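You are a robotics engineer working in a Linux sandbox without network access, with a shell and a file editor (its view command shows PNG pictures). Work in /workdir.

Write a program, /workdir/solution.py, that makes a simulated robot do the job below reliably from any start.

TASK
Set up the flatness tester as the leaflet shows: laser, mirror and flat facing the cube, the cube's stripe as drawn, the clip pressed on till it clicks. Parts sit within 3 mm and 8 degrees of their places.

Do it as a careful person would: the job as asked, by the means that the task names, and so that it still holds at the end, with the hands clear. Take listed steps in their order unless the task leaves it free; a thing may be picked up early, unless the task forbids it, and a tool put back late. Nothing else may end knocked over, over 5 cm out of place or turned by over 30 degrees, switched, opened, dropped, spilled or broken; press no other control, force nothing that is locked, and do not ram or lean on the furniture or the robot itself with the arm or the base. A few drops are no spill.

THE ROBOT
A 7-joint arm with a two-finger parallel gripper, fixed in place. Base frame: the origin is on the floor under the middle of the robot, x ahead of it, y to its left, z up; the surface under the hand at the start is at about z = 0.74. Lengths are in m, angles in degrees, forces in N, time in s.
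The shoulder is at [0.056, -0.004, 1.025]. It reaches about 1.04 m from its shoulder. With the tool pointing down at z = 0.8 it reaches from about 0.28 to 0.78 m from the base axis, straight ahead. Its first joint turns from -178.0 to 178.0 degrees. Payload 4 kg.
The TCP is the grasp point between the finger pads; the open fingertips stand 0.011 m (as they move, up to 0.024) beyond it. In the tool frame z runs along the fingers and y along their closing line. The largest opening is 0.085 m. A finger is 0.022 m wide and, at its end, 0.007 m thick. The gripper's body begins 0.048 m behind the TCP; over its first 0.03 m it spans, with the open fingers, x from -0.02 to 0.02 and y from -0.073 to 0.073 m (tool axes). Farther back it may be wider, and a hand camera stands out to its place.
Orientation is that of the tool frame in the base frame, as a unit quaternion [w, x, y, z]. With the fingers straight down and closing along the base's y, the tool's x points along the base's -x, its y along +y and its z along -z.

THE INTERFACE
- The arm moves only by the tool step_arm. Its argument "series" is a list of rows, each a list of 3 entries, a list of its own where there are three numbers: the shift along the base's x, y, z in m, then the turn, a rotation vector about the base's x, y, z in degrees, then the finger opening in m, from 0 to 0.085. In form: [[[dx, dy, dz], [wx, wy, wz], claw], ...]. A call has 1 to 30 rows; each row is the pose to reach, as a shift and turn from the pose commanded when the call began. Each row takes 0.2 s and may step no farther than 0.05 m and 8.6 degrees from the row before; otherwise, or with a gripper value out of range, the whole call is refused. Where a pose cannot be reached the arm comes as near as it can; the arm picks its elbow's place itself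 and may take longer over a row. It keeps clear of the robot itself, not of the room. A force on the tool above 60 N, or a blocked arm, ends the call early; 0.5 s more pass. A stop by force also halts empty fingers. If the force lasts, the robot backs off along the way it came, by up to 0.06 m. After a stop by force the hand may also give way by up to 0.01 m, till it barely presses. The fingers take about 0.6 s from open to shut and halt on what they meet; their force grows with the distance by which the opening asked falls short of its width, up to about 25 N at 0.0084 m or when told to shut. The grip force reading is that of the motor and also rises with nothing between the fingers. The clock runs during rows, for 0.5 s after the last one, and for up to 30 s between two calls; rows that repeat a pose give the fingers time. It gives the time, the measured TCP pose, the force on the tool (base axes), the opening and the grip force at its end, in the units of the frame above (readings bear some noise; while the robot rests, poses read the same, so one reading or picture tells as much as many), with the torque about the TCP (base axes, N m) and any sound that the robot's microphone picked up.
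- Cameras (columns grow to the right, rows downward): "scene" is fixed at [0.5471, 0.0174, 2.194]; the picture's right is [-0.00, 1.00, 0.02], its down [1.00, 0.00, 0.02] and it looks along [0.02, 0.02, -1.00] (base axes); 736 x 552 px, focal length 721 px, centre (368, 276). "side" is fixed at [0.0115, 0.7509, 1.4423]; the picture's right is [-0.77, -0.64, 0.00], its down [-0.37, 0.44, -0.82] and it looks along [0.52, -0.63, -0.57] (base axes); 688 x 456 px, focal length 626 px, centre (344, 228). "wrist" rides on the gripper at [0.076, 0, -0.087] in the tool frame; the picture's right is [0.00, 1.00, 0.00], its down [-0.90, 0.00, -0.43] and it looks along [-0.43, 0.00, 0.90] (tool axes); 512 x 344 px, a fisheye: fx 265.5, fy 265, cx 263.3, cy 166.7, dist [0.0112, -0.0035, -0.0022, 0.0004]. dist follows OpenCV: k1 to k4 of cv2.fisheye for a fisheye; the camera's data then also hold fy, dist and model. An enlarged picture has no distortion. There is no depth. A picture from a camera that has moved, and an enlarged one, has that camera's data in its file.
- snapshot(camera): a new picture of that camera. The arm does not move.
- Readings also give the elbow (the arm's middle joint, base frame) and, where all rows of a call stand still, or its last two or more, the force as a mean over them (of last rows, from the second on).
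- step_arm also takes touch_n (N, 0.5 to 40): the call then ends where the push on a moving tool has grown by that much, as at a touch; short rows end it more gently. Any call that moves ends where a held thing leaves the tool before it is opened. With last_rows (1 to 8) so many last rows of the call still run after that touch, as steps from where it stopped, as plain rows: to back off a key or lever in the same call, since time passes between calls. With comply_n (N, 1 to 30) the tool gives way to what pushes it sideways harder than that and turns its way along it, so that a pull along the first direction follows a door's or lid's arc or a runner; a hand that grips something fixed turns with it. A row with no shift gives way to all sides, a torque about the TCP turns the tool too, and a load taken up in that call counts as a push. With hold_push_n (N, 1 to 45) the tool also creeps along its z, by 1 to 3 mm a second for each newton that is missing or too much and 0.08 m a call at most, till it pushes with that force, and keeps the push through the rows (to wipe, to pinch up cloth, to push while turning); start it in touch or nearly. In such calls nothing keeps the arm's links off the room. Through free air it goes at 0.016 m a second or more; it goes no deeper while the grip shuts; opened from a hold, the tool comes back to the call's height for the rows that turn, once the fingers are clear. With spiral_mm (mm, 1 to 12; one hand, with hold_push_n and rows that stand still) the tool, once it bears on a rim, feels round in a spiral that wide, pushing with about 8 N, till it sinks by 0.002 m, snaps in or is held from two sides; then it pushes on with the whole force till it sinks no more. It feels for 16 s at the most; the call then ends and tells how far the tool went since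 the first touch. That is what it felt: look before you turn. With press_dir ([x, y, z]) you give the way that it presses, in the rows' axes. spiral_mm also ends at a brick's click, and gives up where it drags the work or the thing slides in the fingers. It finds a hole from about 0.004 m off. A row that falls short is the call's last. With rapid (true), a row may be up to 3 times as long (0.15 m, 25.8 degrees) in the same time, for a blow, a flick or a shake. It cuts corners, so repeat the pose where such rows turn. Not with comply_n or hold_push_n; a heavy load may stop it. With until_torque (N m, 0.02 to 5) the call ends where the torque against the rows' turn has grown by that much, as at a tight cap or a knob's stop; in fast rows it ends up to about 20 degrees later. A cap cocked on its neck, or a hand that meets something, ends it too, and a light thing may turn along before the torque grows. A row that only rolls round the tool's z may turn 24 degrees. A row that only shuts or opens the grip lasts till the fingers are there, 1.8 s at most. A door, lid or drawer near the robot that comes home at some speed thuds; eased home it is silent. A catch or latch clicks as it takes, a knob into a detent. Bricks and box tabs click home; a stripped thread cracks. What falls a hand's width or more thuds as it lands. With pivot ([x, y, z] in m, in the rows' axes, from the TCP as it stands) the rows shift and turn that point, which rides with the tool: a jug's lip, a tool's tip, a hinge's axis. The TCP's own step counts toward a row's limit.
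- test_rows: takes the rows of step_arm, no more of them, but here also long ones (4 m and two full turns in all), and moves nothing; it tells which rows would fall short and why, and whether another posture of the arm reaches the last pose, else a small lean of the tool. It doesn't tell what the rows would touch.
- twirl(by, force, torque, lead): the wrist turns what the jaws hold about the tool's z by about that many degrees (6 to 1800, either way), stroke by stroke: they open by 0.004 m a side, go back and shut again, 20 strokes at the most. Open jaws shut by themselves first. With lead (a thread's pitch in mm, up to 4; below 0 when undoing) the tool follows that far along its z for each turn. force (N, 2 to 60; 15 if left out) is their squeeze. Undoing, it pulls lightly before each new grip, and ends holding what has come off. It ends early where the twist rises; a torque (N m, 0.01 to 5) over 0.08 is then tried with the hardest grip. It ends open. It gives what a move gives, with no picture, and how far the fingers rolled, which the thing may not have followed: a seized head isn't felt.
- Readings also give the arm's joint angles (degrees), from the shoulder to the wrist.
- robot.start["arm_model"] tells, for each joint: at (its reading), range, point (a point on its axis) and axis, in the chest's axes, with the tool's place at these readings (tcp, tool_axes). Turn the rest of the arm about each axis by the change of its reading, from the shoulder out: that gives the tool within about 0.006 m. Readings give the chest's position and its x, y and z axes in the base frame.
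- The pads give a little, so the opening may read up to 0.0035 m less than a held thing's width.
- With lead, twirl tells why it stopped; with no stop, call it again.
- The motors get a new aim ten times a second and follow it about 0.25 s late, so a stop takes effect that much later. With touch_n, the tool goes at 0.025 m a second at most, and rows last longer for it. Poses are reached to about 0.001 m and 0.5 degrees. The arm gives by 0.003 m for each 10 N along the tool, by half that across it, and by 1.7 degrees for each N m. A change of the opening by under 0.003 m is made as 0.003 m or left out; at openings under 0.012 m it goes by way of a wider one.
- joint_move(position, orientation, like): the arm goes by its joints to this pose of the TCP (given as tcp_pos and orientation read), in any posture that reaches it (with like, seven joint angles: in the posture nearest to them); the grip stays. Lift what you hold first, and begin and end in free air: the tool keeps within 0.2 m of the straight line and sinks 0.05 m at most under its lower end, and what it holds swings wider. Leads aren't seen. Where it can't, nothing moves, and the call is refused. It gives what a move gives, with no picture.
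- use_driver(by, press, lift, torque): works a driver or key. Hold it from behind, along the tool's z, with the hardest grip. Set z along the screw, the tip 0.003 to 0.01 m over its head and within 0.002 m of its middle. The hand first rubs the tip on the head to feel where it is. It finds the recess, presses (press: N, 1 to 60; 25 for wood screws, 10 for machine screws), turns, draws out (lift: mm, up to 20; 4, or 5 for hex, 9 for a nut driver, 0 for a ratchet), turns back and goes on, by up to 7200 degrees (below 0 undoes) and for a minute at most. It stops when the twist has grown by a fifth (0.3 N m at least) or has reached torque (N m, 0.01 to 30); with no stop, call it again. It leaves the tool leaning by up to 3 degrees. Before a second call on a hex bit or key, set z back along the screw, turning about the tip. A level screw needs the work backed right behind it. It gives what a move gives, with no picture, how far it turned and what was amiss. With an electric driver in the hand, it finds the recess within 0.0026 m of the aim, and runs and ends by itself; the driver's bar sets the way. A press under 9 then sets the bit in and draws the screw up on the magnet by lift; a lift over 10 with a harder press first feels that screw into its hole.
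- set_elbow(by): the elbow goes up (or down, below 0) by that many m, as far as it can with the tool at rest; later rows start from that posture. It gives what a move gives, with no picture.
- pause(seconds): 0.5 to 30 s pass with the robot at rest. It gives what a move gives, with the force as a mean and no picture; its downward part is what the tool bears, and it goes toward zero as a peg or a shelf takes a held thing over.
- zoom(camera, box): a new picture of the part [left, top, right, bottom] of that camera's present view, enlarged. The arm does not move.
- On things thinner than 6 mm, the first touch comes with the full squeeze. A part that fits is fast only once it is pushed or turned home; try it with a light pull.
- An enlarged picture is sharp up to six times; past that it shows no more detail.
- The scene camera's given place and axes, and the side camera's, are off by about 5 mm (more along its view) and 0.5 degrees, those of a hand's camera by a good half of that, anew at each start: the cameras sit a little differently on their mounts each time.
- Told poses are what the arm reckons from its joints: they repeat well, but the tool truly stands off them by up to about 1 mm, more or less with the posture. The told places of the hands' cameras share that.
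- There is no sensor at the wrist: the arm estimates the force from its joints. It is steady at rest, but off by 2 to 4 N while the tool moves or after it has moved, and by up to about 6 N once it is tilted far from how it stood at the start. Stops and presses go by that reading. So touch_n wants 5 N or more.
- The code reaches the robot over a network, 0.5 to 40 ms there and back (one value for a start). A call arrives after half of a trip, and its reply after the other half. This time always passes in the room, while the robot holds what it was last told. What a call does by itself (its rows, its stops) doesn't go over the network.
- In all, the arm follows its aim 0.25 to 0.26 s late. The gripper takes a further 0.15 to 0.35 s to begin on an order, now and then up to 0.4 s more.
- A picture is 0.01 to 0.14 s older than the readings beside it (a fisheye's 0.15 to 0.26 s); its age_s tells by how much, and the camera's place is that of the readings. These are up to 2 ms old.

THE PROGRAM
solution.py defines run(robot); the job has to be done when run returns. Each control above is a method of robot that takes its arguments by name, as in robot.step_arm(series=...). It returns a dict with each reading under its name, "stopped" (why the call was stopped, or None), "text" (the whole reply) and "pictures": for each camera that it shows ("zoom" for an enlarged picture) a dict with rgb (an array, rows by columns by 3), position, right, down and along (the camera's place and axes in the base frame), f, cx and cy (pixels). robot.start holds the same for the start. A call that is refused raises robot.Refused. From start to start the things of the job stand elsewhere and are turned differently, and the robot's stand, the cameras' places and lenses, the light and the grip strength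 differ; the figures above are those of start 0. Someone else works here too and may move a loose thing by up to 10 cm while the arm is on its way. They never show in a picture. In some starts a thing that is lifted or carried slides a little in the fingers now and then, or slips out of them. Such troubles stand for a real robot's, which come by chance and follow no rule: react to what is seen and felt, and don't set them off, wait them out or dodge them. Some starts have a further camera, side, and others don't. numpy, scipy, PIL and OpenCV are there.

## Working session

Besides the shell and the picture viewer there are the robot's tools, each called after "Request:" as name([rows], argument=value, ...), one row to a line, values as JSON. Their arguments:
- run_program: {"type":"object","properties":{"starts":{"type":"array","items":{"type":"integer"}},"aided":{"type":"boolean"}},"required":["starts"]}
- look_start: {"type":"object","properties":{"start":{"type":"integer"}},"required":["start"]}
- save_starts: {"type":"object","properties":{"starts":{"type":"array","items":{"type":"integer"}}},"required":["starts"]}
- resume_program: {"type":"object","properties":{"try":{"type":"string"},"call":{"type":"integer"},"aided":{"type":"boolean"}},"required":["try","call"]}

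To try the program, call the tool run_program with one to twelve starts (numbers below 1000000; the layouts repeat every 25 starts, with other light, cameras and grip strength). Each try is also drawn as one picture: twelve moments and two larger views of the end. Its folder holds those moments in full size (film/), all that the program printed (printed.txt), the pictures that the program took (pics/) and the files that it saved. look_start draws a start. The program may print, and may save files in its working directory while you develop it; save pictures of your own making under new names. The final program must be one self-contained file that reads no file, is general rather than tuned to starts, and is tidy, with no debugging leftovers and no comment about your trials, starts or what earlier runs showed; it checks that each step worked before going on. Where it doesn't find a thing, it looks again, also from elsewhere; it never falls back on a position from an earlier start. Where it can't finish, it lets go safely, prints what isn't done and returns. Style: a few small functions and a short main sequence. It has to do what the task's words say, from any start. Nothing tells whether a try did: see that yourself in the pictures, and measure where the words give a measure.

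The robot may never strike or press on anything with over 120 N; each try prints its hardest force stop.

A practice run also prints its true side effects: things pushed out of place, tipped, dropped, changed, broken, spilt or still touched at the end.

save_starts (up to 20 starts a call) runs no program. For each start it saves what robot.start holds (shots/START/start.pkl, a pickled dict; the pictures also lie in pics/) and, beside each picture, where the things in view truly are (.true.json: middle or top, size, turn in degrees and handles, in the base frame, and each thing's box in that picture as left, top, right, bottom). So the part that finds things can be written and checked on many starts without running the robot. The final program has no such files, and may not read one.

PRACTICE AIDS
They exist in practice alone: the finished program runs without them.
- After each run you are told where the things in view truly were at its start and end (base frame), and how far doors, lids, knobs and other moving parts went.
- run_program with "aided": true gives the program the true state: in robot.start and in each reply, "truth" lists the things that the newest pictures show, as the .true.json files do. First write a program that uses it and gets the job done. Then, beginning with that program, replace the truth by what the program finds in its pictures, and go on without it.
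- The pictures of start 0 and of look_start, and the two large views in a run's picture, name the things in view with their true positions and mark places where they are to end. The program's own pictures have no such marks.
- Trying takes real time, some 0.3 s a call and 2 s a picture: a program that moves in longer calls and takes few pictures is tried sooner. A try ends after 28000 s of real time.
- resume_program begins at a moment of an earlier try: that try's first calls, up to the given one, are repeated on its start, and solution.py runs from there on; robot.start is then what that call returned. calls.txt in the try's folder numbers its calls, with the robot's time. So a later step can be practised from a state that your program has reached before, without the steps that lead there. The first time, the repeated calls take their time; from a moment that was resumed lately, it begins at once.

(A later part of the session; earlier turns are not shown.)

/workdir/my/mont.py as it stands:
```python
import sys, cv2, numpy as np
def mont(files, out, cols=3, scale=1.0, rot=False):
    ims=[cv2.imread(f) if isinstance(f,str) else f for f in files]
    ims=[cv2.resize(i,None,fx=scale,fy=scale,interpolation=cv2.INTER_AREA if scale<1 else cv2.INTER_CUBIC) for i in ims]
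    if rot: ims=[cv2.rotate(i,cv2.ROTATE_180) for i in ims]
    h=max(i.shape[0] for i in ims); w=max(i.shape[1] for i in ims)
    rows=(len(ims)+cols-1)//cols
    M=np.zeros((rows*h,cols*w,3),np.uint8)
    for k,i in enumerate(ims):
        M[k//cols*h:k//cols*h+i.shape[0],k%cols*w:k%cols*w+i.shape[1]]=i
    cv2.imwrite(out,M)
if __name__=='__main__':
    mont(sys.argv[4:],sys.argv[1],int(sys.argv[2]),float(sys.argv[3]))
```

```bash
cd /workdir; cat > my/lg.sh <<'E'
#!/bin/bash
# lg.sh run from to : log without moves
grep -v '    mv' /workdir/runs/$1/log.txt | sed -n "$2,$3p" | sed -E 's/ +/ /g; s/\[ /[/g; s/ \]/]/g; s/score //' | cut -c1-${4:-150}
E
chmod +x my/lg.sh; my/lg.sh 013_start0 1 75
```

```text
[0] SURVEY
[78] FIND_BOARD
[92] fit#1 find_board BOARD 0.98 [465. 82.9 739.6] [148.4 -0.3 0.3] moved [-6.7 -3.4 0.9] [0.5 0.4 179.8]
[96] fit#2 find_board BOARD 0.95 [466.6 83.7 737.1] [148.6 0. 0.7] moved [-5.1 -2.5 -1.5] [-0.4 -1.2 -180.]
[102] fit#3 find_board BOARD 0.97 [471.2 84.7 740.4] [148.3 0.4 0.5] moved [-0.5 -1.5 1.8] [-0.3 1.2 179.7]
[107] fit#4 find_board BOARD 0.95 [469.4 87.7 736.4] [148.6 0.6 0.2] moved [-2.4 1.5 -2.2] [0.8 -0.9 -180.]
[113] fit#5 find_board BOARD 0.97 [466.8 92.4 736.9] [148.6 0.3 -0.7] moved [-5.1 6.1 -1.7] [-1. -0.5 180.]
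[117] fit#6 find_board BOARD 0.97 [466.6 94.2 739.4] [148.5 0.3 -0.3] moved [-5.2 7.9 0.8] [-0.7 0.1 179.9]
[153] FIND slotted block
[195] IDENTIFY slotted block
[223] fit#7 locate BLOCK 0.90 [617.7 -111.8 739.9] [-86.5 -0. -0.4] moved [-11.5 -1.7 -0.4] [-0. 0.4 0.]
[223] FIND flat
[224] IDENTIFY flat
[227] fit#8 locate FACED_PLATE 0.58 [572.7 -114.5 744.5] [-84. -0.1 -0.3] moved [11.9 2.8 -0.8] [-0.1 -0.1 -177.6]
[228] fit#9 locate FACED_PLATE 0.96 [572.4 -114.6 745.2] [-86.5 -0.1 -0.3] moved [11.6 2.7 -0.1] [-0.1 -0.2 -174.2]
[228] FIND_MARKS flat
[235] marks -> [572.4 -114.6 745.2] [-86.5 -0.1 -0.3]
[235] FIND mirror
[236] IDENTIFY mirror
[243] fit#10 locate FACED_PLATE 0.96 [610.1 -112.3 744.9] [-86.6 -0.2 -0.4] moved [9.2 2.6 -0.3] [0. 0.2 175.3]
[283] IDENTIFY mirror
[308] fit#11 locate FACED_PLATE 0.97 [648.9 -109.9 746.4] [-86.5 -0.1 0.] moved [-0.6 -0.9 5.9] [-0.1 -0. -0.1]
[308] IDENTIFY mirror
[312] fit#12 locate FACED_PLATE 0.97 [610.1 -112.4 745.1] [93.4 0.1 0.1] moved [-1.2 -1.1 5.] [-0.1 0. -0.1]
[312] IDENTIFY mirror
[319] fit#13 locate FACED_PLATE 0.25 [424.2 508.1 739.9] [-92.3 -0. 0.5] moved [-10.7 -2. -0.1] [-0.8 -0. 170.7]
[319] fit#14 locate FACED_PLATE 0.26 [424. 508. 739.3] [-92. 0. 0.9] moved [-11.1 -2.2 -0.7] [-1.4 -0. 177.]
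[319] IDENTIFY mirror
[325] fit#15 locate FACED_PLATE 0.24 [598.9 101.4 739.9] [-31.8 0.7 0.] moved [16.8 2.2 -0.] [0.9 -0.6 179.8]
[326] fit#16 locate FACED_PLATE 0.26 [589.1 110.3 741.4] [-31.1 -0.6 2.6] moved [6.1 10.5 1.4] [2.9 2.7 -173.4]
[501] IDENTIFY mirror
[530] fit#17 locate FACED_PLATE 0.97 [648.3 -109.4 745.6] [-86.4 -0.1 -0.1] moved [-1.2 -0.4 5.1] [-0.1 0.1 -0.]
[530] IDENTIFY mirror
[538] fit#18 locate FACED_PLATE 0.25 [438.8 543.8 758.] [4.8 -89.5 83.] moved [14.2 -12.9 0.1] [1. 0.1 178.8]
[538] fit#19 locate FACED_PLATE 0.34 [441.7 532.8 764.6] [-8.6 -87.8 96.5] moved [17.1 -23.9 6.7] [-3.5 0.7 -175.1]
[538] IDENTIFY mirror
[547] fit#20 locate FACED_PLATE 0.36 [685.8 -132.2 744.2] [-176.5 0. 90.] moved [0.4 -0.3 -0.] [0. -0. -180.]
[548] fit#21 locate FACED_PLATE 0.57 [685.2 -132.4 746.4] [-176.4 -9.4 90.6] moved [-0.2 -0.5 1.9] [-14.3 -1.1 -173.3]
[548] IDENTIFY mirror
[553] fit#22 locate FACED_PLATE 0.54 [703.8 -114.8 743.7] [-86.5 -0.1 89.9] moved [-3.1 -7.2 -0.5] [-0. 0.1 90.]
[554] fit#23 locate FACED_PLATE 0.59 [701.4 -113. 742.3] [-88.5 6.1 80.9] moved [-5.2 -5. 1.7] [12. 2.3 94.2]
[554] PRINT Looking again: the mirror was not found
[554] WITHDRAW
[562] SURVEY
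[636] FIND_BOARD
[651] fit#24 find_board BOARD 0.98 [466.2 87.9 741.4] [148.6 -0.1 -0.1] moved [0.3 -0.5 1.3] [-0.1 -0.2 179.9]
[656] fit#25 find_board BOARD 0.97 [466. 87.6 740.7] [148.6 0.1 0.3] moved [0.1 -0.7 0.6] [-0. 0.5 179.9]
[661] fit#26 find_board BOARD 0.97 [466.1 87.9 740.7] [148.4 0.1 0.1] moved [0.2 -0.4 0.6] [-0.2 0.3 179.8]
[667] fit#27 find_board BOARD 0.96 [465.3 87.4 740.4] [148.6 -0. 0.] moved [-0.5 -1. 0.3] [-0. 0.1 180.]
[674] fit#28 find_board BOARD 0.97 [466.4 88.5 740.2] [148.5 0. -0.2] moved [0.5 0.1 0.1] [-0.3 -0.1 179.9]
[679] fit#29 find_board BOARD 0.97 [466.3 89.1 741.7] [148.7 0.1 0.1] moved [0.4 0.8 1.6] [0.1 -0.3 -179.9]
[724] fit#30 locate BLOCK 0.40 [628. -115. 740.7] [-86.7 0.1 -0.4] moved [10.2 -3.2 0.8] [0.1 -0. -0.2]
[724] fit#31 locate BLOCK 0.86 [628.7 -111.4 739.2] [-86.7 -0.2 -0.4] moved [11. 0.4 -0.7] [-0.2 0. -0.2]
[727] fit#32 locate FACED_PLATE 0.96 [572.2 -116.2 746.1] [-86.6 -0.4 -0.2] moved [-0.3 -1.5 0.8] [-0.2 -0.1 -0.1]
[727] FIND mirror
[727] IDENTIFY mirror
[733] fit#33 locate FACED_PLATE 0.95 [685.9 -107.1 745.9] [-86.7 -0. -0.4] moved [-0.4 -1. 2.] [-0.1 -0.3 179.3]
[733] FIND_MARKS mirror
[761] marks -> [686.2 -107. 791.9] [93.3 0. -179.6]
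[761] FIND screen
[761] IDENTIFY screen
[767] fit#34 locate CLEAR_PLATE 0.87 [648.4 -109.6 745.5] [93.1 0. -0.3] moved [-0.7 -1.4 1.4] [-0.2 -0.1 0.7]
[767] FIND_MARKS screen
[767] marks -> [648.4 -109.6 745.5] [-86.9 -0. 0.3]
[767] FIND lens
[767] IDENTIFY lens
[770] fit#35 locate CLEAR_PLATE 0.95 [610. -111.8 745.2] [93.2 -0.2 -0.] moved [-0.3 -1.3 0.8] [0. 0.5 -0.5]
[770] FIND_MARKS lens
[770] marks -> [610. -111.8 745.2] [-86.8 0.2 0.]
[770] FIND seat
[793] IDENTIFY seat
[809] fit#36 locate SEAT 0.80 [680.4 111.9 740.] [103. 0. 0.1] moved [0.1 1.4 -0.1] [-0.1 -0.2 -179.2]
[809] FIND laser
[844] IDENTIFY laser
[862] fit#37 locate LASER 0.83 [650.2 477.5 740.8] [48.1 -0.1 0.1] moved [6.4 5.9 0.7] [0.2 -0. 0.4]
```

```bash
cd /workdir; my/lg.sh 013_start0 76 260 135 | grep -v find_board | grep -v IDENTIFY | head -120
```

```text
[863] FIND cradle
[911] fit#38 locate CRADLE 0.17 [744.5 608.1 739.2] [-88.9 0. 0.] moved [0.4 -2. -0.6] [0. -0.1 -0.4]
[913] fit#39 locate CRADLE 0.19 [744.7 603.6 741.2] [-90.6 -6.9 0.1] moved [0.7 -4.6 1.2] [-6.9 0.1 3.8]
[919] fit#40 locate CRADLE 0.19 [570.9 126.1 756.5] [148.6 -0. -0.1] moved [-3.2 16.7 -0.1] [0.1 0.2 -179.4]
[920] fit#41 locate CRADLE 0.25 [570. 125.4 750.8] [148. -1.7 -0.9] moved [-3.8 15.6 -5.8] [-1.4 2.6 -174.]
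[925] fit#42 locate CRADLE 0.16 [517. 318.7 739.9] [-113.6 0.2 0.1] moved [5.4 -3.2 -0.2] [0.1 -0.1 0.9]
[927] fit#43 locate CRADLE 0.17 [518.6 318.2 741.8] [65.9 -0.8 -2.] moved [6.4 -3.6 1.7] [3.3 -0.3 -173.6]
[930] fit#44 locate CRADLE 0.18 [517.7 317.5 740.4] [61.1 -0. -0.] moved [6.1 -4.4 0.3] [-0.1 -0.1 175.5]
[931] fit#45 locate CRADLE 0.16 [517.8 317.5 740.2] [-118.9 0.1 0.4] moved [6. -4.3 0.1] [-0.1 -0.4 1.5]
[1098] fit#46 locate CRADLE 0.30 [656.7 -107.2 772.5] [-88.6 -0.1 -179.9] moved [-13.9 -2.3 0.9] [0. 0.1 178.7]
[1098] fit#47 locate CRADLE 0.33 [658. -107.2 774.1] [98.2 -2.3 173.2] moved [-10.9 -1.4 2.6] [2.6 -6.8 11.4]
[1102] fit#48 locate CRADLE 0.18 [625.9 91.7 758.9] [-121.6 0. 90.1] moved [5.6 10.6 -0.4] [-0.2 0.1 179.3]
[1102] fit#49 locate CRADLE 0.28 [622.7 85.6 754.4] [-121.7 0.4 89.9] moved [2.4 4.6 -4.8] [0.2 0.7 -174.9]
[1107] fit#50 locate CRADLE 0.34 [617.5 99. 758.4] [-31.4 0.2 90.1] moved [2.7 -3.6 -0.9] [0.2 -0. 91.6]
[1107] fit#51 locate CRADLE 0.39 [617.9 100.6 760.2] [-31.3 1. 97.6] moved [3.2 -1.9 -1.2] [2.6 -8.3 97.5]
[1110] fit#52 locate CRADLE 0.16 [548.8 142.5 775.1] [-31.6 -0.3 90.6] moved [6.1 -9.4 -1.2] [0.5 -0. -91.8]
[1112] fit#53 locate CRADLE 0.36 [555. 138. 772.3] [-31.4 1.7 95.8] moved [12.3 -13.9 -5.4] [5.7 3.2 -85.6]
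[1112] PRINT Looking again: the cradle was not found
[1112] WITHDRAW
[1115] SURVEY
[1157] FIND_BOARD
[1216] fit#60 locate BLOCK 0.96 [629.5 -112.3 740.7] [-86.7 -0.3 -0.2] moved [0.8 -0.8 1.4] [-0.1 -0.2 -0.]
[1219] fit#61 locate FACED_PLATE 0.77 [572.1 -114.4 746.2] [-86.5 -0.1 -0.1] moved [-0.1 1.7 0.1] [0.2 -0. 0.2]
[1219] fit#62 locate FACED_PLATE 0.81 [572.1 -113.8 746.2] [-86.5 0.8 -0.2] moved [-0.1 2. 0.1] [1.1 0.1 0.2]
[1222] fit#63 locate FACED_PLATE 0.89 [685.5 -106.3 791.4] [93.1 -0.1 180.] moved [-0.5 0.8 -0.5] [0.1 -0.4 -0.2]
[1225] fit#64 locate CLEAR_PLATE 0.84 [647.5 -110.2 744.8] [-86.5 0. 0.5] moved [-1. -0.5 -0.7] [0. -0.1 0.4]
[1227] fit#65 locate CLEAR_PLATE 0.81 [610.1 -111.5 745.4] [-86.6 0.4 -0.] moved [0.1 0.1 0.2] [0.2 0.1 0.2]
[1231] fit#66 locate SEAT 0.81 [681.1 110.9 740.] [103. 0.3 -0.1] moved [0.7 -1. -0.1] [-0.2 -0.2 -0.]
[1235] fit#67 locate LASER 0.79 [649.4 476.8 740.1] [47.8 -0.1 0.] moved [-0.8 -0.6 -0.7] [-0.1 -0. -0.2]
[1235] fit#68 locate LASER 0.79 [649.4 476.8 740.1] [47.8 -0.1 -0.] moved [-0.8 -0.6 -0.7] [-0.1 -0.1 -0.3]
[1235] FIND cradle
[1281] fit#69 locate CRADLE 0.83 [590.1 315.7 742.] [111.5 0.1 0.] moved [0.3 0.8 2.] [-0. 0.1 179.2]
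[1281] FIND cube
[1302] fit#70 locate CUBE 0.93 [672.9 305.8 740.2] [157.8 0. -0.4] moved [0.2 0.6 0.1] [0.3 0.7 -179.5]
[1302] FIND_MARKS cube
[1302] marks -> [672.9 305.8 740.2] [-22.2 -0. 0.4]
[1302] FIND clip
[1336] fit#71 locate CLIP 0.81 [526.8 312.1 747.8] [3.6 -89.8 -30.5] moved [-0.6 -0.5 -1.4] [0.2 0.1 179.7]
[1336] FIND flat holder
[1362] fit#72 locate HOLDER 0.70 [555.6 -191.9 740.4] [-87.7 -0.1 0.1] moved [0.2 0.3 0.5] [-0.1 -0.1 -0.3]
[1363] fit#73 locate HOLDER 0.70 [555.8 -191.9 740.4] [-87.7 -0.1 0.3] moved [0.2 0.3 0.5] [-0.1 -0.3 5.7]
[1363] FIND mirror holder
[1391] fit#74 locate HOLDER 0.77 [696. 24.4 738.6] [-108.4 -0. 0.1] moved [-0.3 -0.8 -1.4] [-0.1 -0.1 -0.2]
[1392] fit#75 locate HOLDER 0.75 [696.1 24.4 738.5] [-108.4 -0. 0.3] moved [-0.2 -0.8 -1.5] [-0.1 -0.3 5.8]
[1392] FIND screen holder
[1421] fit#76 locate HOLDER 0.76 [738.4 -191.7 739.1] [134.4 0.1 0.1] moved [-0.1 -0.4 -0.8] [0. -0.2 -179.8]
[1422] fit#77 locate HOLDER 0.78 [738.3 -191.8 739.1] [134.4 0.1 0.2] moved [-0.1 -0.5 -0.8] [-0.1 -0.3 -173.8]
[1422] FIND lens holder
[1479] fit#78 locate HOLDER 0.75 [394.6 -150.8 739.1] [-50.4 0. -0.1] moved [-1.8 -1. -0.8] [0. 0.1 0.7]
[1479] fit#79 locate HOLDER 0.75 [394.6 -150.8 739.1] [-50.4 0. -0.1] moved [-1.8 -1.1 -0.8] [-0. 0.1 6.7]
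[1479] INSTALL cradle
[1480] plan cradle axis 0 costs 1.1 [('0.0', np.float64(0.0), [-159.0, -5.0, 0.0]), ('0.0', np.float64(0.0), [-121.0, -5.0, 0.0])] tcp 
[1480] PICK cradle
[1487] fit#80 locate CRADLE 0.84 [589.3 315.6 740.8] [111.5 0. 0.] moved [-0.8 -0.1 -1.2] [0. -0. 0.]
[1494] INSERT
[1500] fit#81 measure_held CRADLE 0.80 [548.5 38.1 792.9] [148. 0. -0.2] moved [-0.7 0.6 0.1] [0.3 -0.1 -0.3]
[1500] fit#82 line_up BOARD_CLOSE 0.74 [465.6 89.1 740.1] [148.6 0. -0.] moved [0.2 0.5 -0.1] [0. -0. 0.1]
[1506] RELEASE
[1512] fit#83 locate CRADLE 0.82 [550.3 38. 756.7] [148.9 0.1 0.2] moved [1. -0.1 0.6] [-0.2 0. 0.3]
[1512] INSTALL seat
[1513] plan seat axis 1 costs 1.0 [('0.0', np.float64(0.0), [-77.0, -5.0, 0.0]), ('0.0', np.float64(0.0), [149.0, -5.0, -0.0])] tcp [1.
[1513] PICK seat
[1518] fit#84 locate SEAT 0.85 [679.6 111.6 737.9] [103.1 0. 0.1] moved [-1.4 0.6 -2.] [0.2 0.2 0.1]
[1525] INSERT
[1536] fit#85 measure_held SEAT 0.83 [439.9 105.8 793.5] [-31.6 0.2 -0.5] moved [-0.1 1. 1.] [-0.3 0.6 -0.1]
[1536] fit#86 line_up BOARD_CLOSE 0.75 [466. 88.8 740.2] [148.6 0. 0.] moved [0.3 -0.3 0.1] [-0. -0. -0.]
[1544] RELEASE
[1551] fit#87 locate SEAT 0.80 [440. 104.7 755.1] [-31.8 0.1 -0.1] moved [-0.3 0.3 -1.1] [-0. 0.1 -0.4]
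[1551] fit#88 locate SEAT 0.79 [439.9 104.7 755.1] [-31.8 0.2 -0.2] moved [-0.4 0.3 -1.1] [-0.1 0.3 -0.4]
[1551] INSTALL cube
[1553] plan cube axis 1 costs 0.6 [('0.0', np.float64(0.0), [158.0, 0.0, -0.0]), ('0.2', np.float64(0.0), [-32.0, 0.0, -0.0])] tcp [-0.
[1553] PICK cube
[1559] fit#89 locate CUBE 0.93 [672.6 306.1 739.5] [-22.1 -0. -0.] moved [-0.2 0.4 -0.7] [-0.4 0.2 0.1]
[1566] INSERT
[1579] fit#90 measure_held CUBE 0.49 [436.8 105.3 800.7] [149.7 -8.8 -1.4] moved [-2. -0.7 -8.] [5.9 6.6 1.7]
[1579] fit#91 measure_held CUBE 0.45 [436.5 104.5 795.3] [149.2 -9.2 -0.9] moved [-2.2 -1.5 -13.5] [5.7 7.2 1.3]
[1579] PRINT Looking again: the cube is not in the hand as it was
[1579] WITHDRAW
[1593] SURVEY
[1664] PRINT Looking again: stopped in row 5: the held thing left the tool; the commanded pose is now the measured one
[1664] WITHDRAW
[1674] SURVEY
[1744] FIND_BOARD
[1810] fit#98 locate BLOCK 0.96 [629.6 -112.5 740.2] [-86.5 -0.3 -0.1] moved [0.1 -0.2 -0.5] [-0.1 -0.2 0.2]
[1813] fit#99 locate FACED_PLATE 0.80 [572.1 -113.9 746.1] [-86.3 -0. -0.1] moved [-0.1 0.5 -0.] [0.1 -0. 0.2]
[1813] fit#100 locate FACED_PLATE 0.82 [572. -113.4 746.] [-86.3 1. -0.2] moved [-0.1 0.6 -0.2] [1.1 0.1 0.2]
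[1817] fit#101 locate FACED_PLATE 0.92 [685.8 -107.2 791.6] [93.7 -0.1 179.8] moved [0.4 -0.9 0.2] [0.1 -0.2 0.6]
[1820] fit#102 locate CLEAR_PLATE 0.84 [646.5 -109.8 745.5] [-86.5 0.2 -0.2] moved [-0.7 0.3 0.6] [0.2 0.7 -0.]
[1822] fit#103 locate CLEAR_PLATE 0.81 [610.3 -111.3 745.] [-86.5 0.5 -0.2] moved [0.3 0.2 -0.4] [0.1 0.1 0.2]
[1827] fit#104 locate SEAT 0.22 [435.7 96.9 755.3] [142.8 0.1 -0.2] moved [-4.4 -7.6 -0.] [0.1 -0.3 -5.5]
[1827] fit#105 locate SEAT 0.20 [442.4 96.7 755.6] [142.6 -1.2 -1.] moved [2.5 -8.1 0.2] [1.5 0.3 -5.6]
[1832] fit#106 locate LASER 0.78 [650.1 476.5 740.3] [48. -0.1 -0.1] moved [0.7 -0.3 0.2] [-0.1 -0.1 0.1]
[1833] fit#107 locate LASER 0.78 [650.1 476.5 740.3] [48. -0.1 -0.2] moved [0.7 -0.3 0.2] [-0.1 -0.2 0.1]
[1838] fit#108 locate CRADLE 0.83 [550.8 37.8 757.] [149. -0. -0.] moved [0.2 0.3 0.] [0.3 0. 0.1]
[1843] fit#109 locate CLIP 0.81 [527.8 311.5 748.2] [121.5 -89.9 -148.2] moved [1. -0.6 0.4] [-0.1 -0.3 0.2]
[1850] fit#110 locate HOLDER 0.79 [555.4 -192.5 738.8] [-87.4 -0.3 0.] moved [-0.2 -0.5 -1.6] [-0.2 0. 0.2]
[1850] fit#111 locate HOLDER 0.79 [555.4 -192.5 738.8] [-87.4 -0.3 0.] moved [-0.2 -0.5 -1.6] [-0.3 0. 0.2]
[1854] fit#112 locate HOLDER 0.79 [696.2 23.8 738.8] [-108.5 -0. 0.1] moved [0.2 -0.6 0.2] [-0.1 -0. -0.1]
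[1855] fit#113 locate HOLDER 0.78 [696.3 23.7 739.] [-108.5 -0.2 0.2] moved [0.2 -0.7 0.4] [-0.2 -0.1 -0.]
[1859] fit#114 locate HOLDER 0.80 [739. -191.6 739.1] [134.6 0.1 -0.] moved [0.6 0.1 0.1] [0.1 -0.1 0.2]
[1860] fit#115 locate HOLDER 0.78 [739. -191.6 739.2] [134.6 0.1 0.1] moved [0.6 0.1 0.1] [0. -0.1 0.2]
[1866] fit#116 locate HOLDER 0.83 [395.6 -150.3 738.9] [-50.2 0. 0.1] moved [1. 0.5 -0.2] [0.1 -0.1 0.2]
[1866] FIND seat
[1896] fit#117 locate SEAT 0.85 [418. 74.8 780.9] [-126.8 -0.3 180.] moved [-0.9 -0.7 -1.6] [-0. 0.3 90.1]
[1896] FIND cube
[1920] fit#118 locate CUBE 0.30 [583.8 -462.2 752.1] [-172.2 -89.7 124.5] moved [12.8 3.2 -0.3] [0.2 -0.1 -79.7]
[1921] fit#119 locate CUBE 0.31 [583.7 -462. 751.8] [-80.1 -89.1 32.4] moved [12.7 3.5 -0.4] [0.7 0.8 -73.6]
[1926] fit#120 locate CUBE 0.43 [567.5 -452. 763.1] [-150. -0.2 179.6] moved [4. 4. -1.9] [0.4 0. 90.7]
[1927] fit#121 locate CUBE 0.46 [568.2 -451.9 765.] [-60.2 0.7 -178.2] moved [5.1 4.4 -0.] [2. 2.3 -173.5]
[1932] fit#122 locate CUBE 0.28 [575. -452.8 764.3] [43.8 -0.3 -180.] moved [11.6 3.2 -0.7] [0.1 -0.2 14.4]
[1933] fit#123 locate CUBE 0.28 [574.9 -452.6 761.9] [43.8 -0. 179.] moved [11.6 3.2 -3.1] [-0.9 -0.5 20.3]
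[1938] fit#124 locate CUBE 0.35 [551.7 -465.2 755.6] [119.2 0. 89.8] moved [-0.8 -3.2 3.1] [-0.2 -0.3 89.8]
[1938] fit#125 locate CUBE 0.36 [551.7 -465.5 755.8] [119.5 0.7 89.6] moved [-0.8 -3.3 3.4] [-1. -0.2 96.1]
[1969] fit#126 locate CUBE 0.25 [567.1 -450.2 738.8] [18.3 -0.1 0.7] moved [3.6 5.8 -1.2] [0.6 -0.4 79.6]
[1969] fit#127 locate CUBE 0.26 [566.9 -450.2 737.8] [18.5 -0.6 0.9] moved [3.3 5.7 -2.2] [0.6 -1.1 85.8]
[1976] fit#128 locate CUBE 0.31 [610. 93.6 740.8] [-31.3 -0.1 -0.] moved [3.2 7.2 0.7] [-0.1 -0. 1.4]
[1976] fit#129 locate CUBE 0.36 [612. 96.1 740.] [-30.8 -1. 6.8] moved [4.3 8.5 -0.2] [5. -4.7 7.9]
[1982] fit#130 locate CUBE 0.26 [542.1 130.9 757.2] [-31.3 0.1 0.] moved [9.4 -9.8 1.] [0.2 -0. 89.8]
[1982] fit#131 locate CUBE 0.39 [546.6 129. 767.7] [-31.3 -1.6 3.1] moved [13.2 -12.1 11.5] [-1.1 -3.8 95.8]
[1989] fit#132 locate CUBE 0.53 [771.7 9.8 741.2] [93. -0.6 0.1] moved [10.5 0.6 1.3] [0.5 0.5 -90.4]
```

```bash
cd /workdir; cat > my/mv.sh <<'E'
#!/bin/bash
# mv.sh run pattern before after : raw log around a pattern
grep -m1 -B$3 -A$4 -- "$2" /workdir/runs/$1/log.txt | sed -E 's/ +/ /g; s/\[ /[/g; s/ \]/]/g; s/score //; s/np.float64//g' | cut -c1-${5:-190}
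E
chmod +x my/mv.sh; my/mv.sh 013_start0 'fit#90 ' 9 22; R=runs/013_start0; python3 my/mont.py my/m1.png 3 .6 $R/f089* $R/f090* $R/f091* $R/f007* $R/f033* $R/f132*
```

```text
[1553] PICK cube
[1557] mv11 [672.5 305.8 797.5] [158 0 0] e [-0.3 0.2 -0.1] 0.3 F [0.2, -1.4, -0.4] w35.5 J [34 66 26 42 -25 75 -38] t735 
[1559] fit#89 locate CUBE 0.93 [672.6 306.1 739.5] [-22.1 -0. -0.] moved [-0.2 0.4 -0.7] [-0.4 0.2 0.1]
[1560] mv2 [672.8 305.6 797.3] [158 0 0] e [0.2 -0.5 -0.2] 0.4 F [0.2, -1.4, -0.3] w35.5 J [34 66 26 42 -25 75 -38] t736 
[1562] mv6 [672.8 306.7 773.8] [158 0 0] e [0.2 0.6 -0.3] 0.3 F [1.4, -1.1, 0.6] w35.5 J [34 68 26 43 -25 73 -38] t738 {'touch_n': 10} 
[1564] mv2 [672.7 306.3 774.5] [158 0 0] e [0. -0. 0.5] 0.2 F [1.9, -1.1, 0.5] w25.2 J [34 68 26 43 -25 73 -38] t739 
[1566] mv3 [672.6 306.1 793.9] [158 0 0] e [-0.1 -0.2 -0.2] 0.2 F [1.0, -1.0, -0.7] w25.2 J [34 67 26 42 -24 75 -39] t740 
[1566] INSERT
[1577] mv26 [440.1 104.3 842.9] [-32 0 0] e [0.3 0.1 -0.1] 0.4 F [2.0, -1.2, -0.5] w25.2 J [2 30 -18 112 14 40 120] t746 
[1579] fit#90 measure_held CUBE 0.49 [436.8 105.3 800.7] [149.7 -8.8 -1.4] moved [-2. -0.7 -8.] [5.9 6.6 1.7]
[1579] fit#91 measure_held CUBE 0.45 [436.5 104.5 795.3] [149.2 -9.2 -0.9] moved [-2.2 -1.5 -13.5] [5.7 7.2 1.3]
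[1579] PRINT Looking again: the cube is not in the hand as it was
[1579] WITHDRAW
[1581] mv2 [440.1 104.3 842.7] [-32 0 0] e [0.2 0.1 -0.3] 0.4 F [1.8, -1.1, -0.5] w25.2 J [2 30 -18 112 14 40 120] t747 
[1584] mv5 [439.7 104.7 902.8] [-32 0 0] e [-0.4 0.4 0.1] 0.0 F [1.1, -0.5, 0.3] w25.2 J [-1 23 -21 108 10 50 122] t748 
[1593] mv21 [326.9 228. 1032.4] [-145 20 0] e [0.6 -0.5 0.1] 0.2 F [2.1, 0.7, 0.5] w24.8 J [59 -7 14 119 6 48 -12] t753 
[1593] SURVEY
[1599] mv3 [326.1 228.5 1032.3] [-145 20 0] e [-0.2 0. 0.] 0.3 F [3.1, 1.0, 2.2] w24.8 J [26 -6 -15 118 1 47 -7] t757 
[1605] mv6 [396.8 33.9 1031.7] [-175 20 0] e [-0. -0.8 -0.6] 0.2 F [2.8, 1.5, 0.2] w24.8 J [10 -8 4 120 1 48 -2] t759 
[1610] mv7 [360.8 -169.1 1032.3] [155 20 0] e [-0.2 -0.8 0.] 0.3 F [1.6, 0.7, 1.6] w24.8 J [-5 -8 23 120 2 48 2] t761 
[1615] mv6 [432.8 -303.7 1028.7] [145 25 0] e [0.4 -0.9 -0.3] 0.2 F [0.7, 1.4, 0.5] w24.8 J [-13 9 32 107 -13 41 17] t763 
[1621] mv8 [520.1 -90.5 1029.3] [170 25 0] e [0.2 1.2 0.3] 0.2 F [2.8, 2.0, 0.4] w24.8 J [5 7 19 108 -6 40 7] t765 
[1627] mv8 [509.7 136.9 1028.6] [-165 25 0] e [-0.2 0.3 -0.4] 0.2 F [2.0, 0.5, 1.4] w24.8 J [22 7 5 108 0 40 -2] t767 
[1632] mv8 [391.9 353.4 1029.] [-138 25 0] e [-0.4 0.2 -0.] 0.2 F [2.9, 0.3, -0.3] w24.8 J [40 10 -9 105 7 40 -11] t769 
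[1638] mv6 [398.8 510.6 1025.3] [-128 35 0] e [0.1 0.2 0.2] 0.3 F [3.1, 1.2, 2.6] w24.8 J [52 22 -8 94 14 30 -17] t771 
[1644] mv10 [587. 272.8 1024.9] [-155 35 0] e [0. -0.9 -0.2] 0.1 F [4.4, 0.2, 3.4] w24.8 J [26 19 -2 98 6 28 -8] t774 
[1649] mv9 [648.2 0.1 1024.9] [180 35 0] e [0.6 0.1 -0.2] 0.2 F [1.9, 2.6, 0.8] w24.8 J [2 18 3 99 -2 27 2] t776 
[1654] mv8 [600.8 -242.6 1025.3] [158 35 0] e [0.3 0. 0.2] 0.2 F [3.9, 0.6, 2.1] w24.8 J [-19 19 8 99 -10 28 11] t779 
[1660] mv8 [480.8 -433.1 1025.1] [138 35 0] e [-0.5 0.3 -0.] 0.1 F [5.0, 0.3, 0.9] w24.8 J [-39 20 12 97 -16 30 19] t781 
[1664] mv5 [568.8 -512.3 1025.4] [138 40 0] e [-1.7 1.4 0.9] 0.4 F [2.3, 0.3, 0.3] w0.0 J [-40 33 11 78 -19 31 18] t782 ['heard: thud, thud', 'stopped in row 5: the held thing left the tool;
[1664] PRINT Looking again: stopped in row 5: the held thing left the tool; the commanded pose is now the measured one
[1664] WITHDRAW
```

View /workdir/my/m1.png

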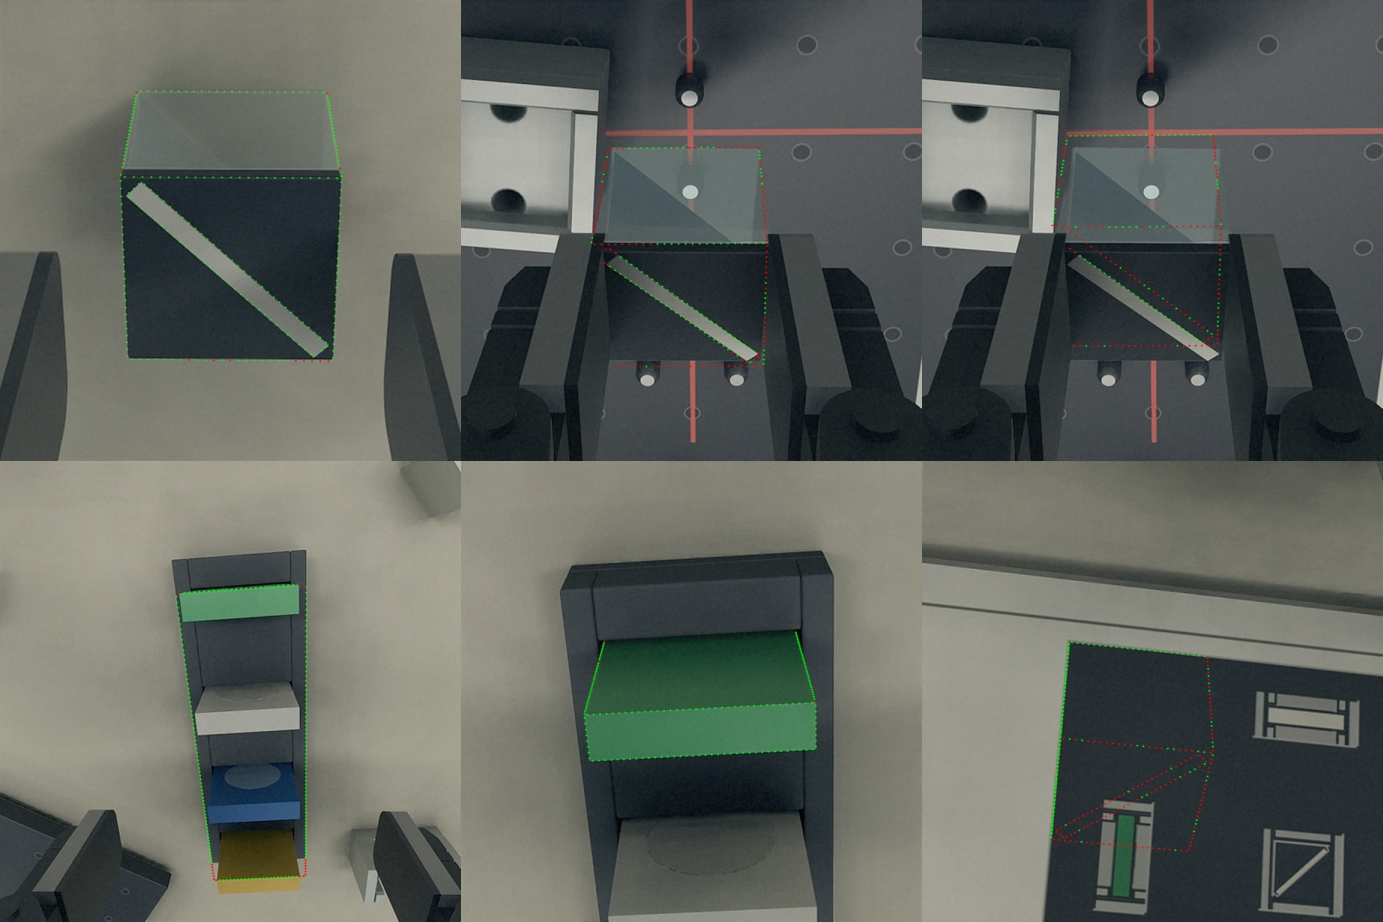

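```bash
cd /workdir; ls; wc -l src/*; cat my/build.sh; cat src/a_shapes.py
```

```text
__pycache__
my
pics
runs
shots
solution.py
src
src_v1
start0
  254 src/a_shapes.py
  171 src/b_vision.py
  169 src/c_plan.py
  105 src/d_motion.py
   97 src/e_bench.py
  127 src/f_survey.py
  328 src/g_task.py
 1251 total
#!/bin/bash
cd /workdir; cat src/*.py "$@" > solution.py; python3 -m py_compile solution.py && wc -l solution.py
"""Sets up the flatness tester in the leaflet's order.

Parts are found and measured by fitting their edges to the hand camera's pictures. A grasp is chosen
that suits both where a part lies and where it goes; failing that, the part is first put down elsewhere.
Poses are 4 x 4 matrices in metres; the parts' drawings are in millimetres.
"""
import itertools
import re

import cv2
import numpy as np
from numpy.linalg import inv, norm
from scipy import ndimage
from scipy.optimize import least_squares
from scipy.spatial import ConvexHull
from scipy.spatial.transform import Rotation

TABLE = 0.74
X, Y, UP = np.eye(3)


class Trouble(Exception):
    """A step went wrong; the text says how."""


# ---------------------------------------------------------------- poses

def frame(shift=(0, 0, 0), turn=(0, 0, 0)):
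    pose = np.eye(4)
    pose[:3, :3] = Rotation.from_rotvec(turn, degrees=True).as_matrix()
    pose[:3, 3] = shift
    return pose


def spin(yaw, x=0., y=0., z=0.):
    return frame((x, y, z), (0, 0, yaw))


def raised(pose, by):
    return frame(UP * by) @ pose


def nudged(pose, shift=(0, 0, 0), turn=(0, 0, 0), about=(0, 0, 0)):
    """The pose shifted, and turned round one of its own points, all in the base's axes."""
    point = carry(pose, np.asarray(about, float))
    return frame(point + shift, turn) @ frame(-point) @ pose


def carry(pose, points):
    return points @ np.swapaxes(pose[..., :3, :3], -1, -2) + (pose[:3, 3] if pose.ndim == 2 else pose[:, None, :3, 3])


def gap(start, end):
    """Shift and turn, in the base's axes, from one pose to another."""
    turn = Rotation.from_matrix(end[:3, :3] @ start[:3, :3].T).as_rotvec(degrees=True)
    return end[:3, 3] - start[:3, 3], turn


def levelled(pose, about):
    """An upright pose without its slight tilt."""
    return nudged(pose, turn=np.degrees(np.cross(pose[:3, 2], UP)), about=about)


def unit(v):
    return v / np.maximum(norm(v, axis=-1, keepdims=True), 1e-12)


def dot(a, b):
    return np.sum(a * b, -1)


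def wrap(angle):
    return (angle + 180) % 360 - 180


# ---------------------------------------------------------------- shapes

def box(x, y, z):
    return np.array(list(itertools.product(x, y, z)), float)


def prism(axis, span, outline):
    return np.array([np.roll([s, a, b], axis) for a, b in outline for s in span], float)


def ring(centre, radius, axis=2, n=20):
    a = np.arange(n) * 2 * np.pi / n
    return np.roll(np.c_[radius * np.cos(a), radius * np.sin(a), 0 * a], axis - 2, axis=1) + centre


def rod(x0, x1, z, radius):
    return np.vstack([ring((x, 0, z), radius, 0) for x in (x0, x1)])


def oblong(x0, x1, y0, y1, z):
    return np.array([[x0, y0, z], [x1, y0, z], [x1, y1, z], [x0, y1, z]], float)


def mirrored(solid, *axes):
    solids = [solid]
    for axis in axes:
        solids += [s * np.where(np.arange(3) == axis, -1, 1) for s in solids]
    return solids


def wall(axis, span, inner, outer, foot, top):
    """A wall that runs along x or y, with a lead-in on its inner top edge."""
    outline = [(inner, foot), (outer, foot), (outer, top), (inner + 1, top), (inner, top - 1.5)]
    return prism(axis, span, [p[::-1] for p in outline] if axis else outline)


def holes(z):
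    return [(ring((x, 0, z), 3.55), UP) for x in (-11, 11)]


class Shape:
    """Convex solids and flat marks, with sample points along every edge that a picture can show."""

    def __init__(self, solids, marks=(), step=1.):
        self.solids = [s / 1000 for s in solids]
        self.corners = np.vstack(self.solids)
        self.low, self.high = self.corners.min(0), self.corners.max(0)
        self.middle, self.radius = (self.low + self.high) / 2, norm(self.high - self.low) / 2
        hulls = [ConvexHull(s) for s in self.solids]
        self.planes = [np.unique(h.equations.round(7), axis=0) for h in hulls]
        edges = [(*h.points[np.delete(h.simplices[f], k)], h.equations[f, :3], h.equations[g, :3])
                 for h in hulls for (f, k), g in np.ndenumerate(h.neighbors)
                 if g > f and h.equations[f, :3] @ h.equations[g, :3] < .9995]
        edges += [(a / 1000, b / 1000, np.array(normal), np.array(normal))
                  for loop, normal in marks for a, b in zip(loop, np.roll(loop, 1, 0))]
        samples = [(a + (b - a) * (k + .5) / n, unit(b - a), n1, n2) for a, b, n1, n2 in edges
                   for n in [max(1, round(norm(b - a) * 1000 / step))] for k in range(n)]
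        points, along, n1, n2 = np.array(samples).transpose(1, 0, 2)
        around = np.array([self.contains(points + 1.2e-4 * (np.cos(a) * n1 + np.sin(a) * np.cross(along, n1)))
                           for a in np.radians(np.arange(15, 360, 30))])
        flush = (around.sum(0) == 6) & ((around != np.roll(around, 1, 0)).sum(0) == 2) & (dot(n1, n2) < .85)
        keep = ~flush & ~around.all(0)
        self.points, self.along, self.n1, self.n2 = points[keep], along[keep], n1[keep], n2[keep]
        self.is_mark = dot(self.n1, self.n2) > .9995
        self.is_round = (dot(self.n1, self.n2) > .85) & ~self.is_mark

    def contains(self, points):
        return np.any([(points @ p[:, :3].T + p[:, 3]).max(1) < 0 for p in self.planes], 0)

    def hides(self, points, eye):
        hidden = np.zeros(len(points), bool)
        for p in self.planes:
            a, b = p[:, :3] @ points.T + p[:, 3:] + 5e-5, (p[:, :3] @ eye + p[:, 3] + 5e-5)[:, None]
            t = a / (a - b + 1e-12)
            hidden |= np.where(a > 0, np.where(b < 0, t, 2), 0).max(0) < np.where((a <= 0) & (b > 0), t, 1).min(0)
        return hidden

    def visible(self, pose, eye, others=()):
        """Indices of the edge points in sight of the eye, given other (shape, pose) pairs."""
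        own_eye = carry(inv(pose), eye)
        front1, front2 = dot(own_eye - self.points, self.n1) > 0, dot(own_eye - self.points, self.n2) > 0
        seen = np.flatnonzero(np.where(self.is_round, front1 != front2, front1 | front2))
        seen = seen[~self.hides(self.points[seen], own_eye)]
        middle = carry(pose, self.middle)
        for shape, at in others:
            if norm(np.cross(carry(at, shape.middle) - eye, unit(middle - eye))) < shape.radius + self.radius:
                seen = seen[~shape.hides(carry(inv(at) @ pose, self.points[seen]), carry(inv(at), eye))]
        return seen

    def resting(self, up, yaw, place=(0, 0, 0)):
        """The pose in which it lies on a place with this axis of its own upward."""
        pose = spin(yaw) @ frame(turn=Rotation.align_vectors([UP], [up])[0].as_rotvec(degrees=True))
        return nudged(pose, place - np.r_[carry(pose, self.middle)[:2], carry(pose, self.corners)[:, 2].min()])

    def twins(self, pose):
        """The poses in which it fills the same box as in this one."""
        size, turns = self.high - self.low, Rotation.create_group('O').as_rotvec(degrees=True)
        alike = [turn for turn in turns if np.allclose(abs(frame(turn=turn)[:3, :3]) @ size, size)]
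        return [pose @ frame(self.middle, turn) @ frame(-self.middle) for turn in alike]


# The board's places as the leaflet shows them from above, the laser at -x: x and y in mm, turn in degrees.
PLACES = {'cradle': (-98, 0, 0), 'seat': (30, 0, 0), 'flat': (30, 70, 0), 'mirror': (108, 0, -90),
          'screen': (30, -70, 0), 'lens': (-33, 0, 90)}
PINS = [carry(spin(turn, x, y), np.array([side, 0, 0])) for x, y, turn in PLACES.values() for side in (-11, 11)]
DECK = box((-139.6, 139.6), (-94.7, 94.7), (0, 16))
PRINT = [(oblong(*sides, 16), UP) for sides in ((-134.1, -19.85, -89.25, -58), (-60, 97, -.75, .75),
                                                (29.25, 30.75, -59.1, 59.1))]
GRID = [(ring(hole, radius, n=8), UP) for hole in box(range(-125, 126, 25), range(-75, 76, 25), [16])
        for radius in (1.95, 2.38) if hole[0] > -20 or hole[1] > -60]
BOARD = Shape([DECK], PRINT + [(ring(pin + UP * 23.8, 1.65, n=10), UP) for pin in PINS], step=3)
BOARD_CLOSE = Shape([DECK], PRINT + GRID, step=1.5)
BLOCK = Shape([box((-25, 25), (-72, 72), (0, 17.7))], step=2)
HOLDER = Shape([box((-24.2, 24.2), (-11.1, 11.1), (0, 10))] + mirrored(wall(1, (-11.1, 11.1), 18.55, 24.2, 10, 34), 0)
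               + mirrored(wall(0, (14.55, 18.55), 4.4, 11.1, 10, 34), 0, 1), holes(10))
SEAT = Shape([box((-18.1, 18.1), (-18.1, 18.1), (0, 19.5))] + mirrored(wall(1, (-18.1, 18.1), 12.9, 18.1, 19.5, 25.6), 0)
             + mirrored(wall(0, (-12.9, 12.9), 12.9, 18.1, 19.5, 25.6), 1), holes(19.5))
CRADLE = Shape([box((-19, 19), (-16, 16), (0, 21.4))] + mirrored(wall(0, (-19, 19), 10.35, 16, 21.4, 31.5), 1)
               + mirrored(wall(1, (16, 19), 9.45, 14, 11.5, 31.5), 0, 1), holes(21.4))
CUBE = Shape([box((-12.5, 12.5), (-12.5, 12.5), (0, 25))], [(carry(spin(45), oblong(-15.6, 15.6, -1.25, 1.25, 25)), UP)])
LASER = Shape(mirrored(prism(1, (-12, 12), [(0, 32), (24, 32), (24, 20.7), (22, 19.5), (2, 19.5), (0, 20.7)]), 0)
              + [rod(-19.5, 19.5, 12, 10), rod(32, 39, 12, 4)])
CLIP = Shape([box((-9, 9), (-19.55, 19.55), (22.9, 27.9))] + mirrored(box((-9, 9), (10.8, 19.55), (12.3, 22.9)), 1)
             + mirrored(prism(0, (-9, 9), [(19.55, 0), (19.55, 12.3), (16.45, 12.3), (16.45, 2), (17.55, 0)]), 1))
SLOTS = [frame((0, y, .005)) for y in (-.057, -.019, .019, .057)]
SLAB = box((-18, 18), (-4, 4), (0, 46))
FACED_PLATE = Shape([SLAB], [(ring((0, -4.1, 22), 12.5, 1, 48), (0, -1, 0))])
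CLEAR_PLATE = Shape([SLAB], [(ring((0, 4.1 * side, 22), 12.5, 1, 48), (0, side, 0)) for side in (-1, 1)])


class Part:
    """A thing on the bench. It goes on `host` at `place`, sinking `depth` into it. `turns` are the turns
    about its z that leave it alike, `grip_cost` rates gripping it along its x, y and z, and `sides` are
    those of its axes that can point up when it lies loose, the usual one first."""

    def __init__(self, name, shape, host=None, place=None, depth=0., turns=(0, 180), grip_cost=(0, 0, 0),
                 sides=(UP, X, Y, -UP), colour=None):
        self.name, self.shape, self.host, self.place, self.depth = name, shape, host, place, depth
        self.turns, self.grip_cost, self.sides, self.colour = turns, grip_cost, sides, colour
        self.pose, self.last_seen, self.fitted = None, None, False

    def goals(self):
        return [self.host.pose @ self.place @ spin(turn) for turn in self.turns]

    def centre(self):
        return carry(self.pose, self.shape.middle)

    def lose(self):
        self.pose, self.last_seen, self.fitted = None, self.centre(), False

    def check_place(self):
        """Notes whether it sits in its place; if so, its pose is taken the way round that the leaflet has it."""
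        self.fitted = False
        for turn in self.turns:
            shift, angle = gap(self.pose @ spin(turn), self.goals()[0])
            if norm(shift[:2]) < .0022 and abs(shift[2]) < .0035 and norm(angle) < 5:
                self.pose, self.fitted = self.pose @ spin(turn), True
                break
        return self.fitted


def leaflet_steps(board):
    """The parts in the order of the leaflet's steps 2 to 8."""
    def pinned(name, shape, place):
        x, y, turn = PLACES[place]
        return Part(name, shape, board, spin(turn, x / 1000, y / 1000, .016), .008, grip_cost=(0, .6, 0))

    def plate(name, colour, faced):
        return Part(name, FACED_PLATE if faced else CLEAR_PLATE, holders[name], frame(UP * .01), .024,
                    (0,) if faced else (0, 180), (0, 2, 0), (UP, Y, -Y, X), colour)

    cradle, seat = pinned('cradle', CRADLE, 'cradle'), pinned('seat', SEAT, 'seat')
    holders = {name: pinned(name + ' holder', HOLDER, name) for name in ('flat', 'mirror', 'screen', 'lens')}
    return [cradle, seat,
            Part('cube', CUBE, seat, frame(UP * .0195), .006),
            Part('laser', LASER, cradle, frame(UP * .0194), .012, (0,), sides=(UP, X), colour='gold'),
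            Part('clip', CLIP, cradle, frame(UP * .0192), .0123, grip_cost=(2, 0, 2), sides=(X, UP, Y, -UP), colour='red'),
            *holders.values(),
            plate('flat', 'gold', True), plate('mirror', 'green', True), plate('screen', 'white', False), plate('lens', 'blue', False)]
```

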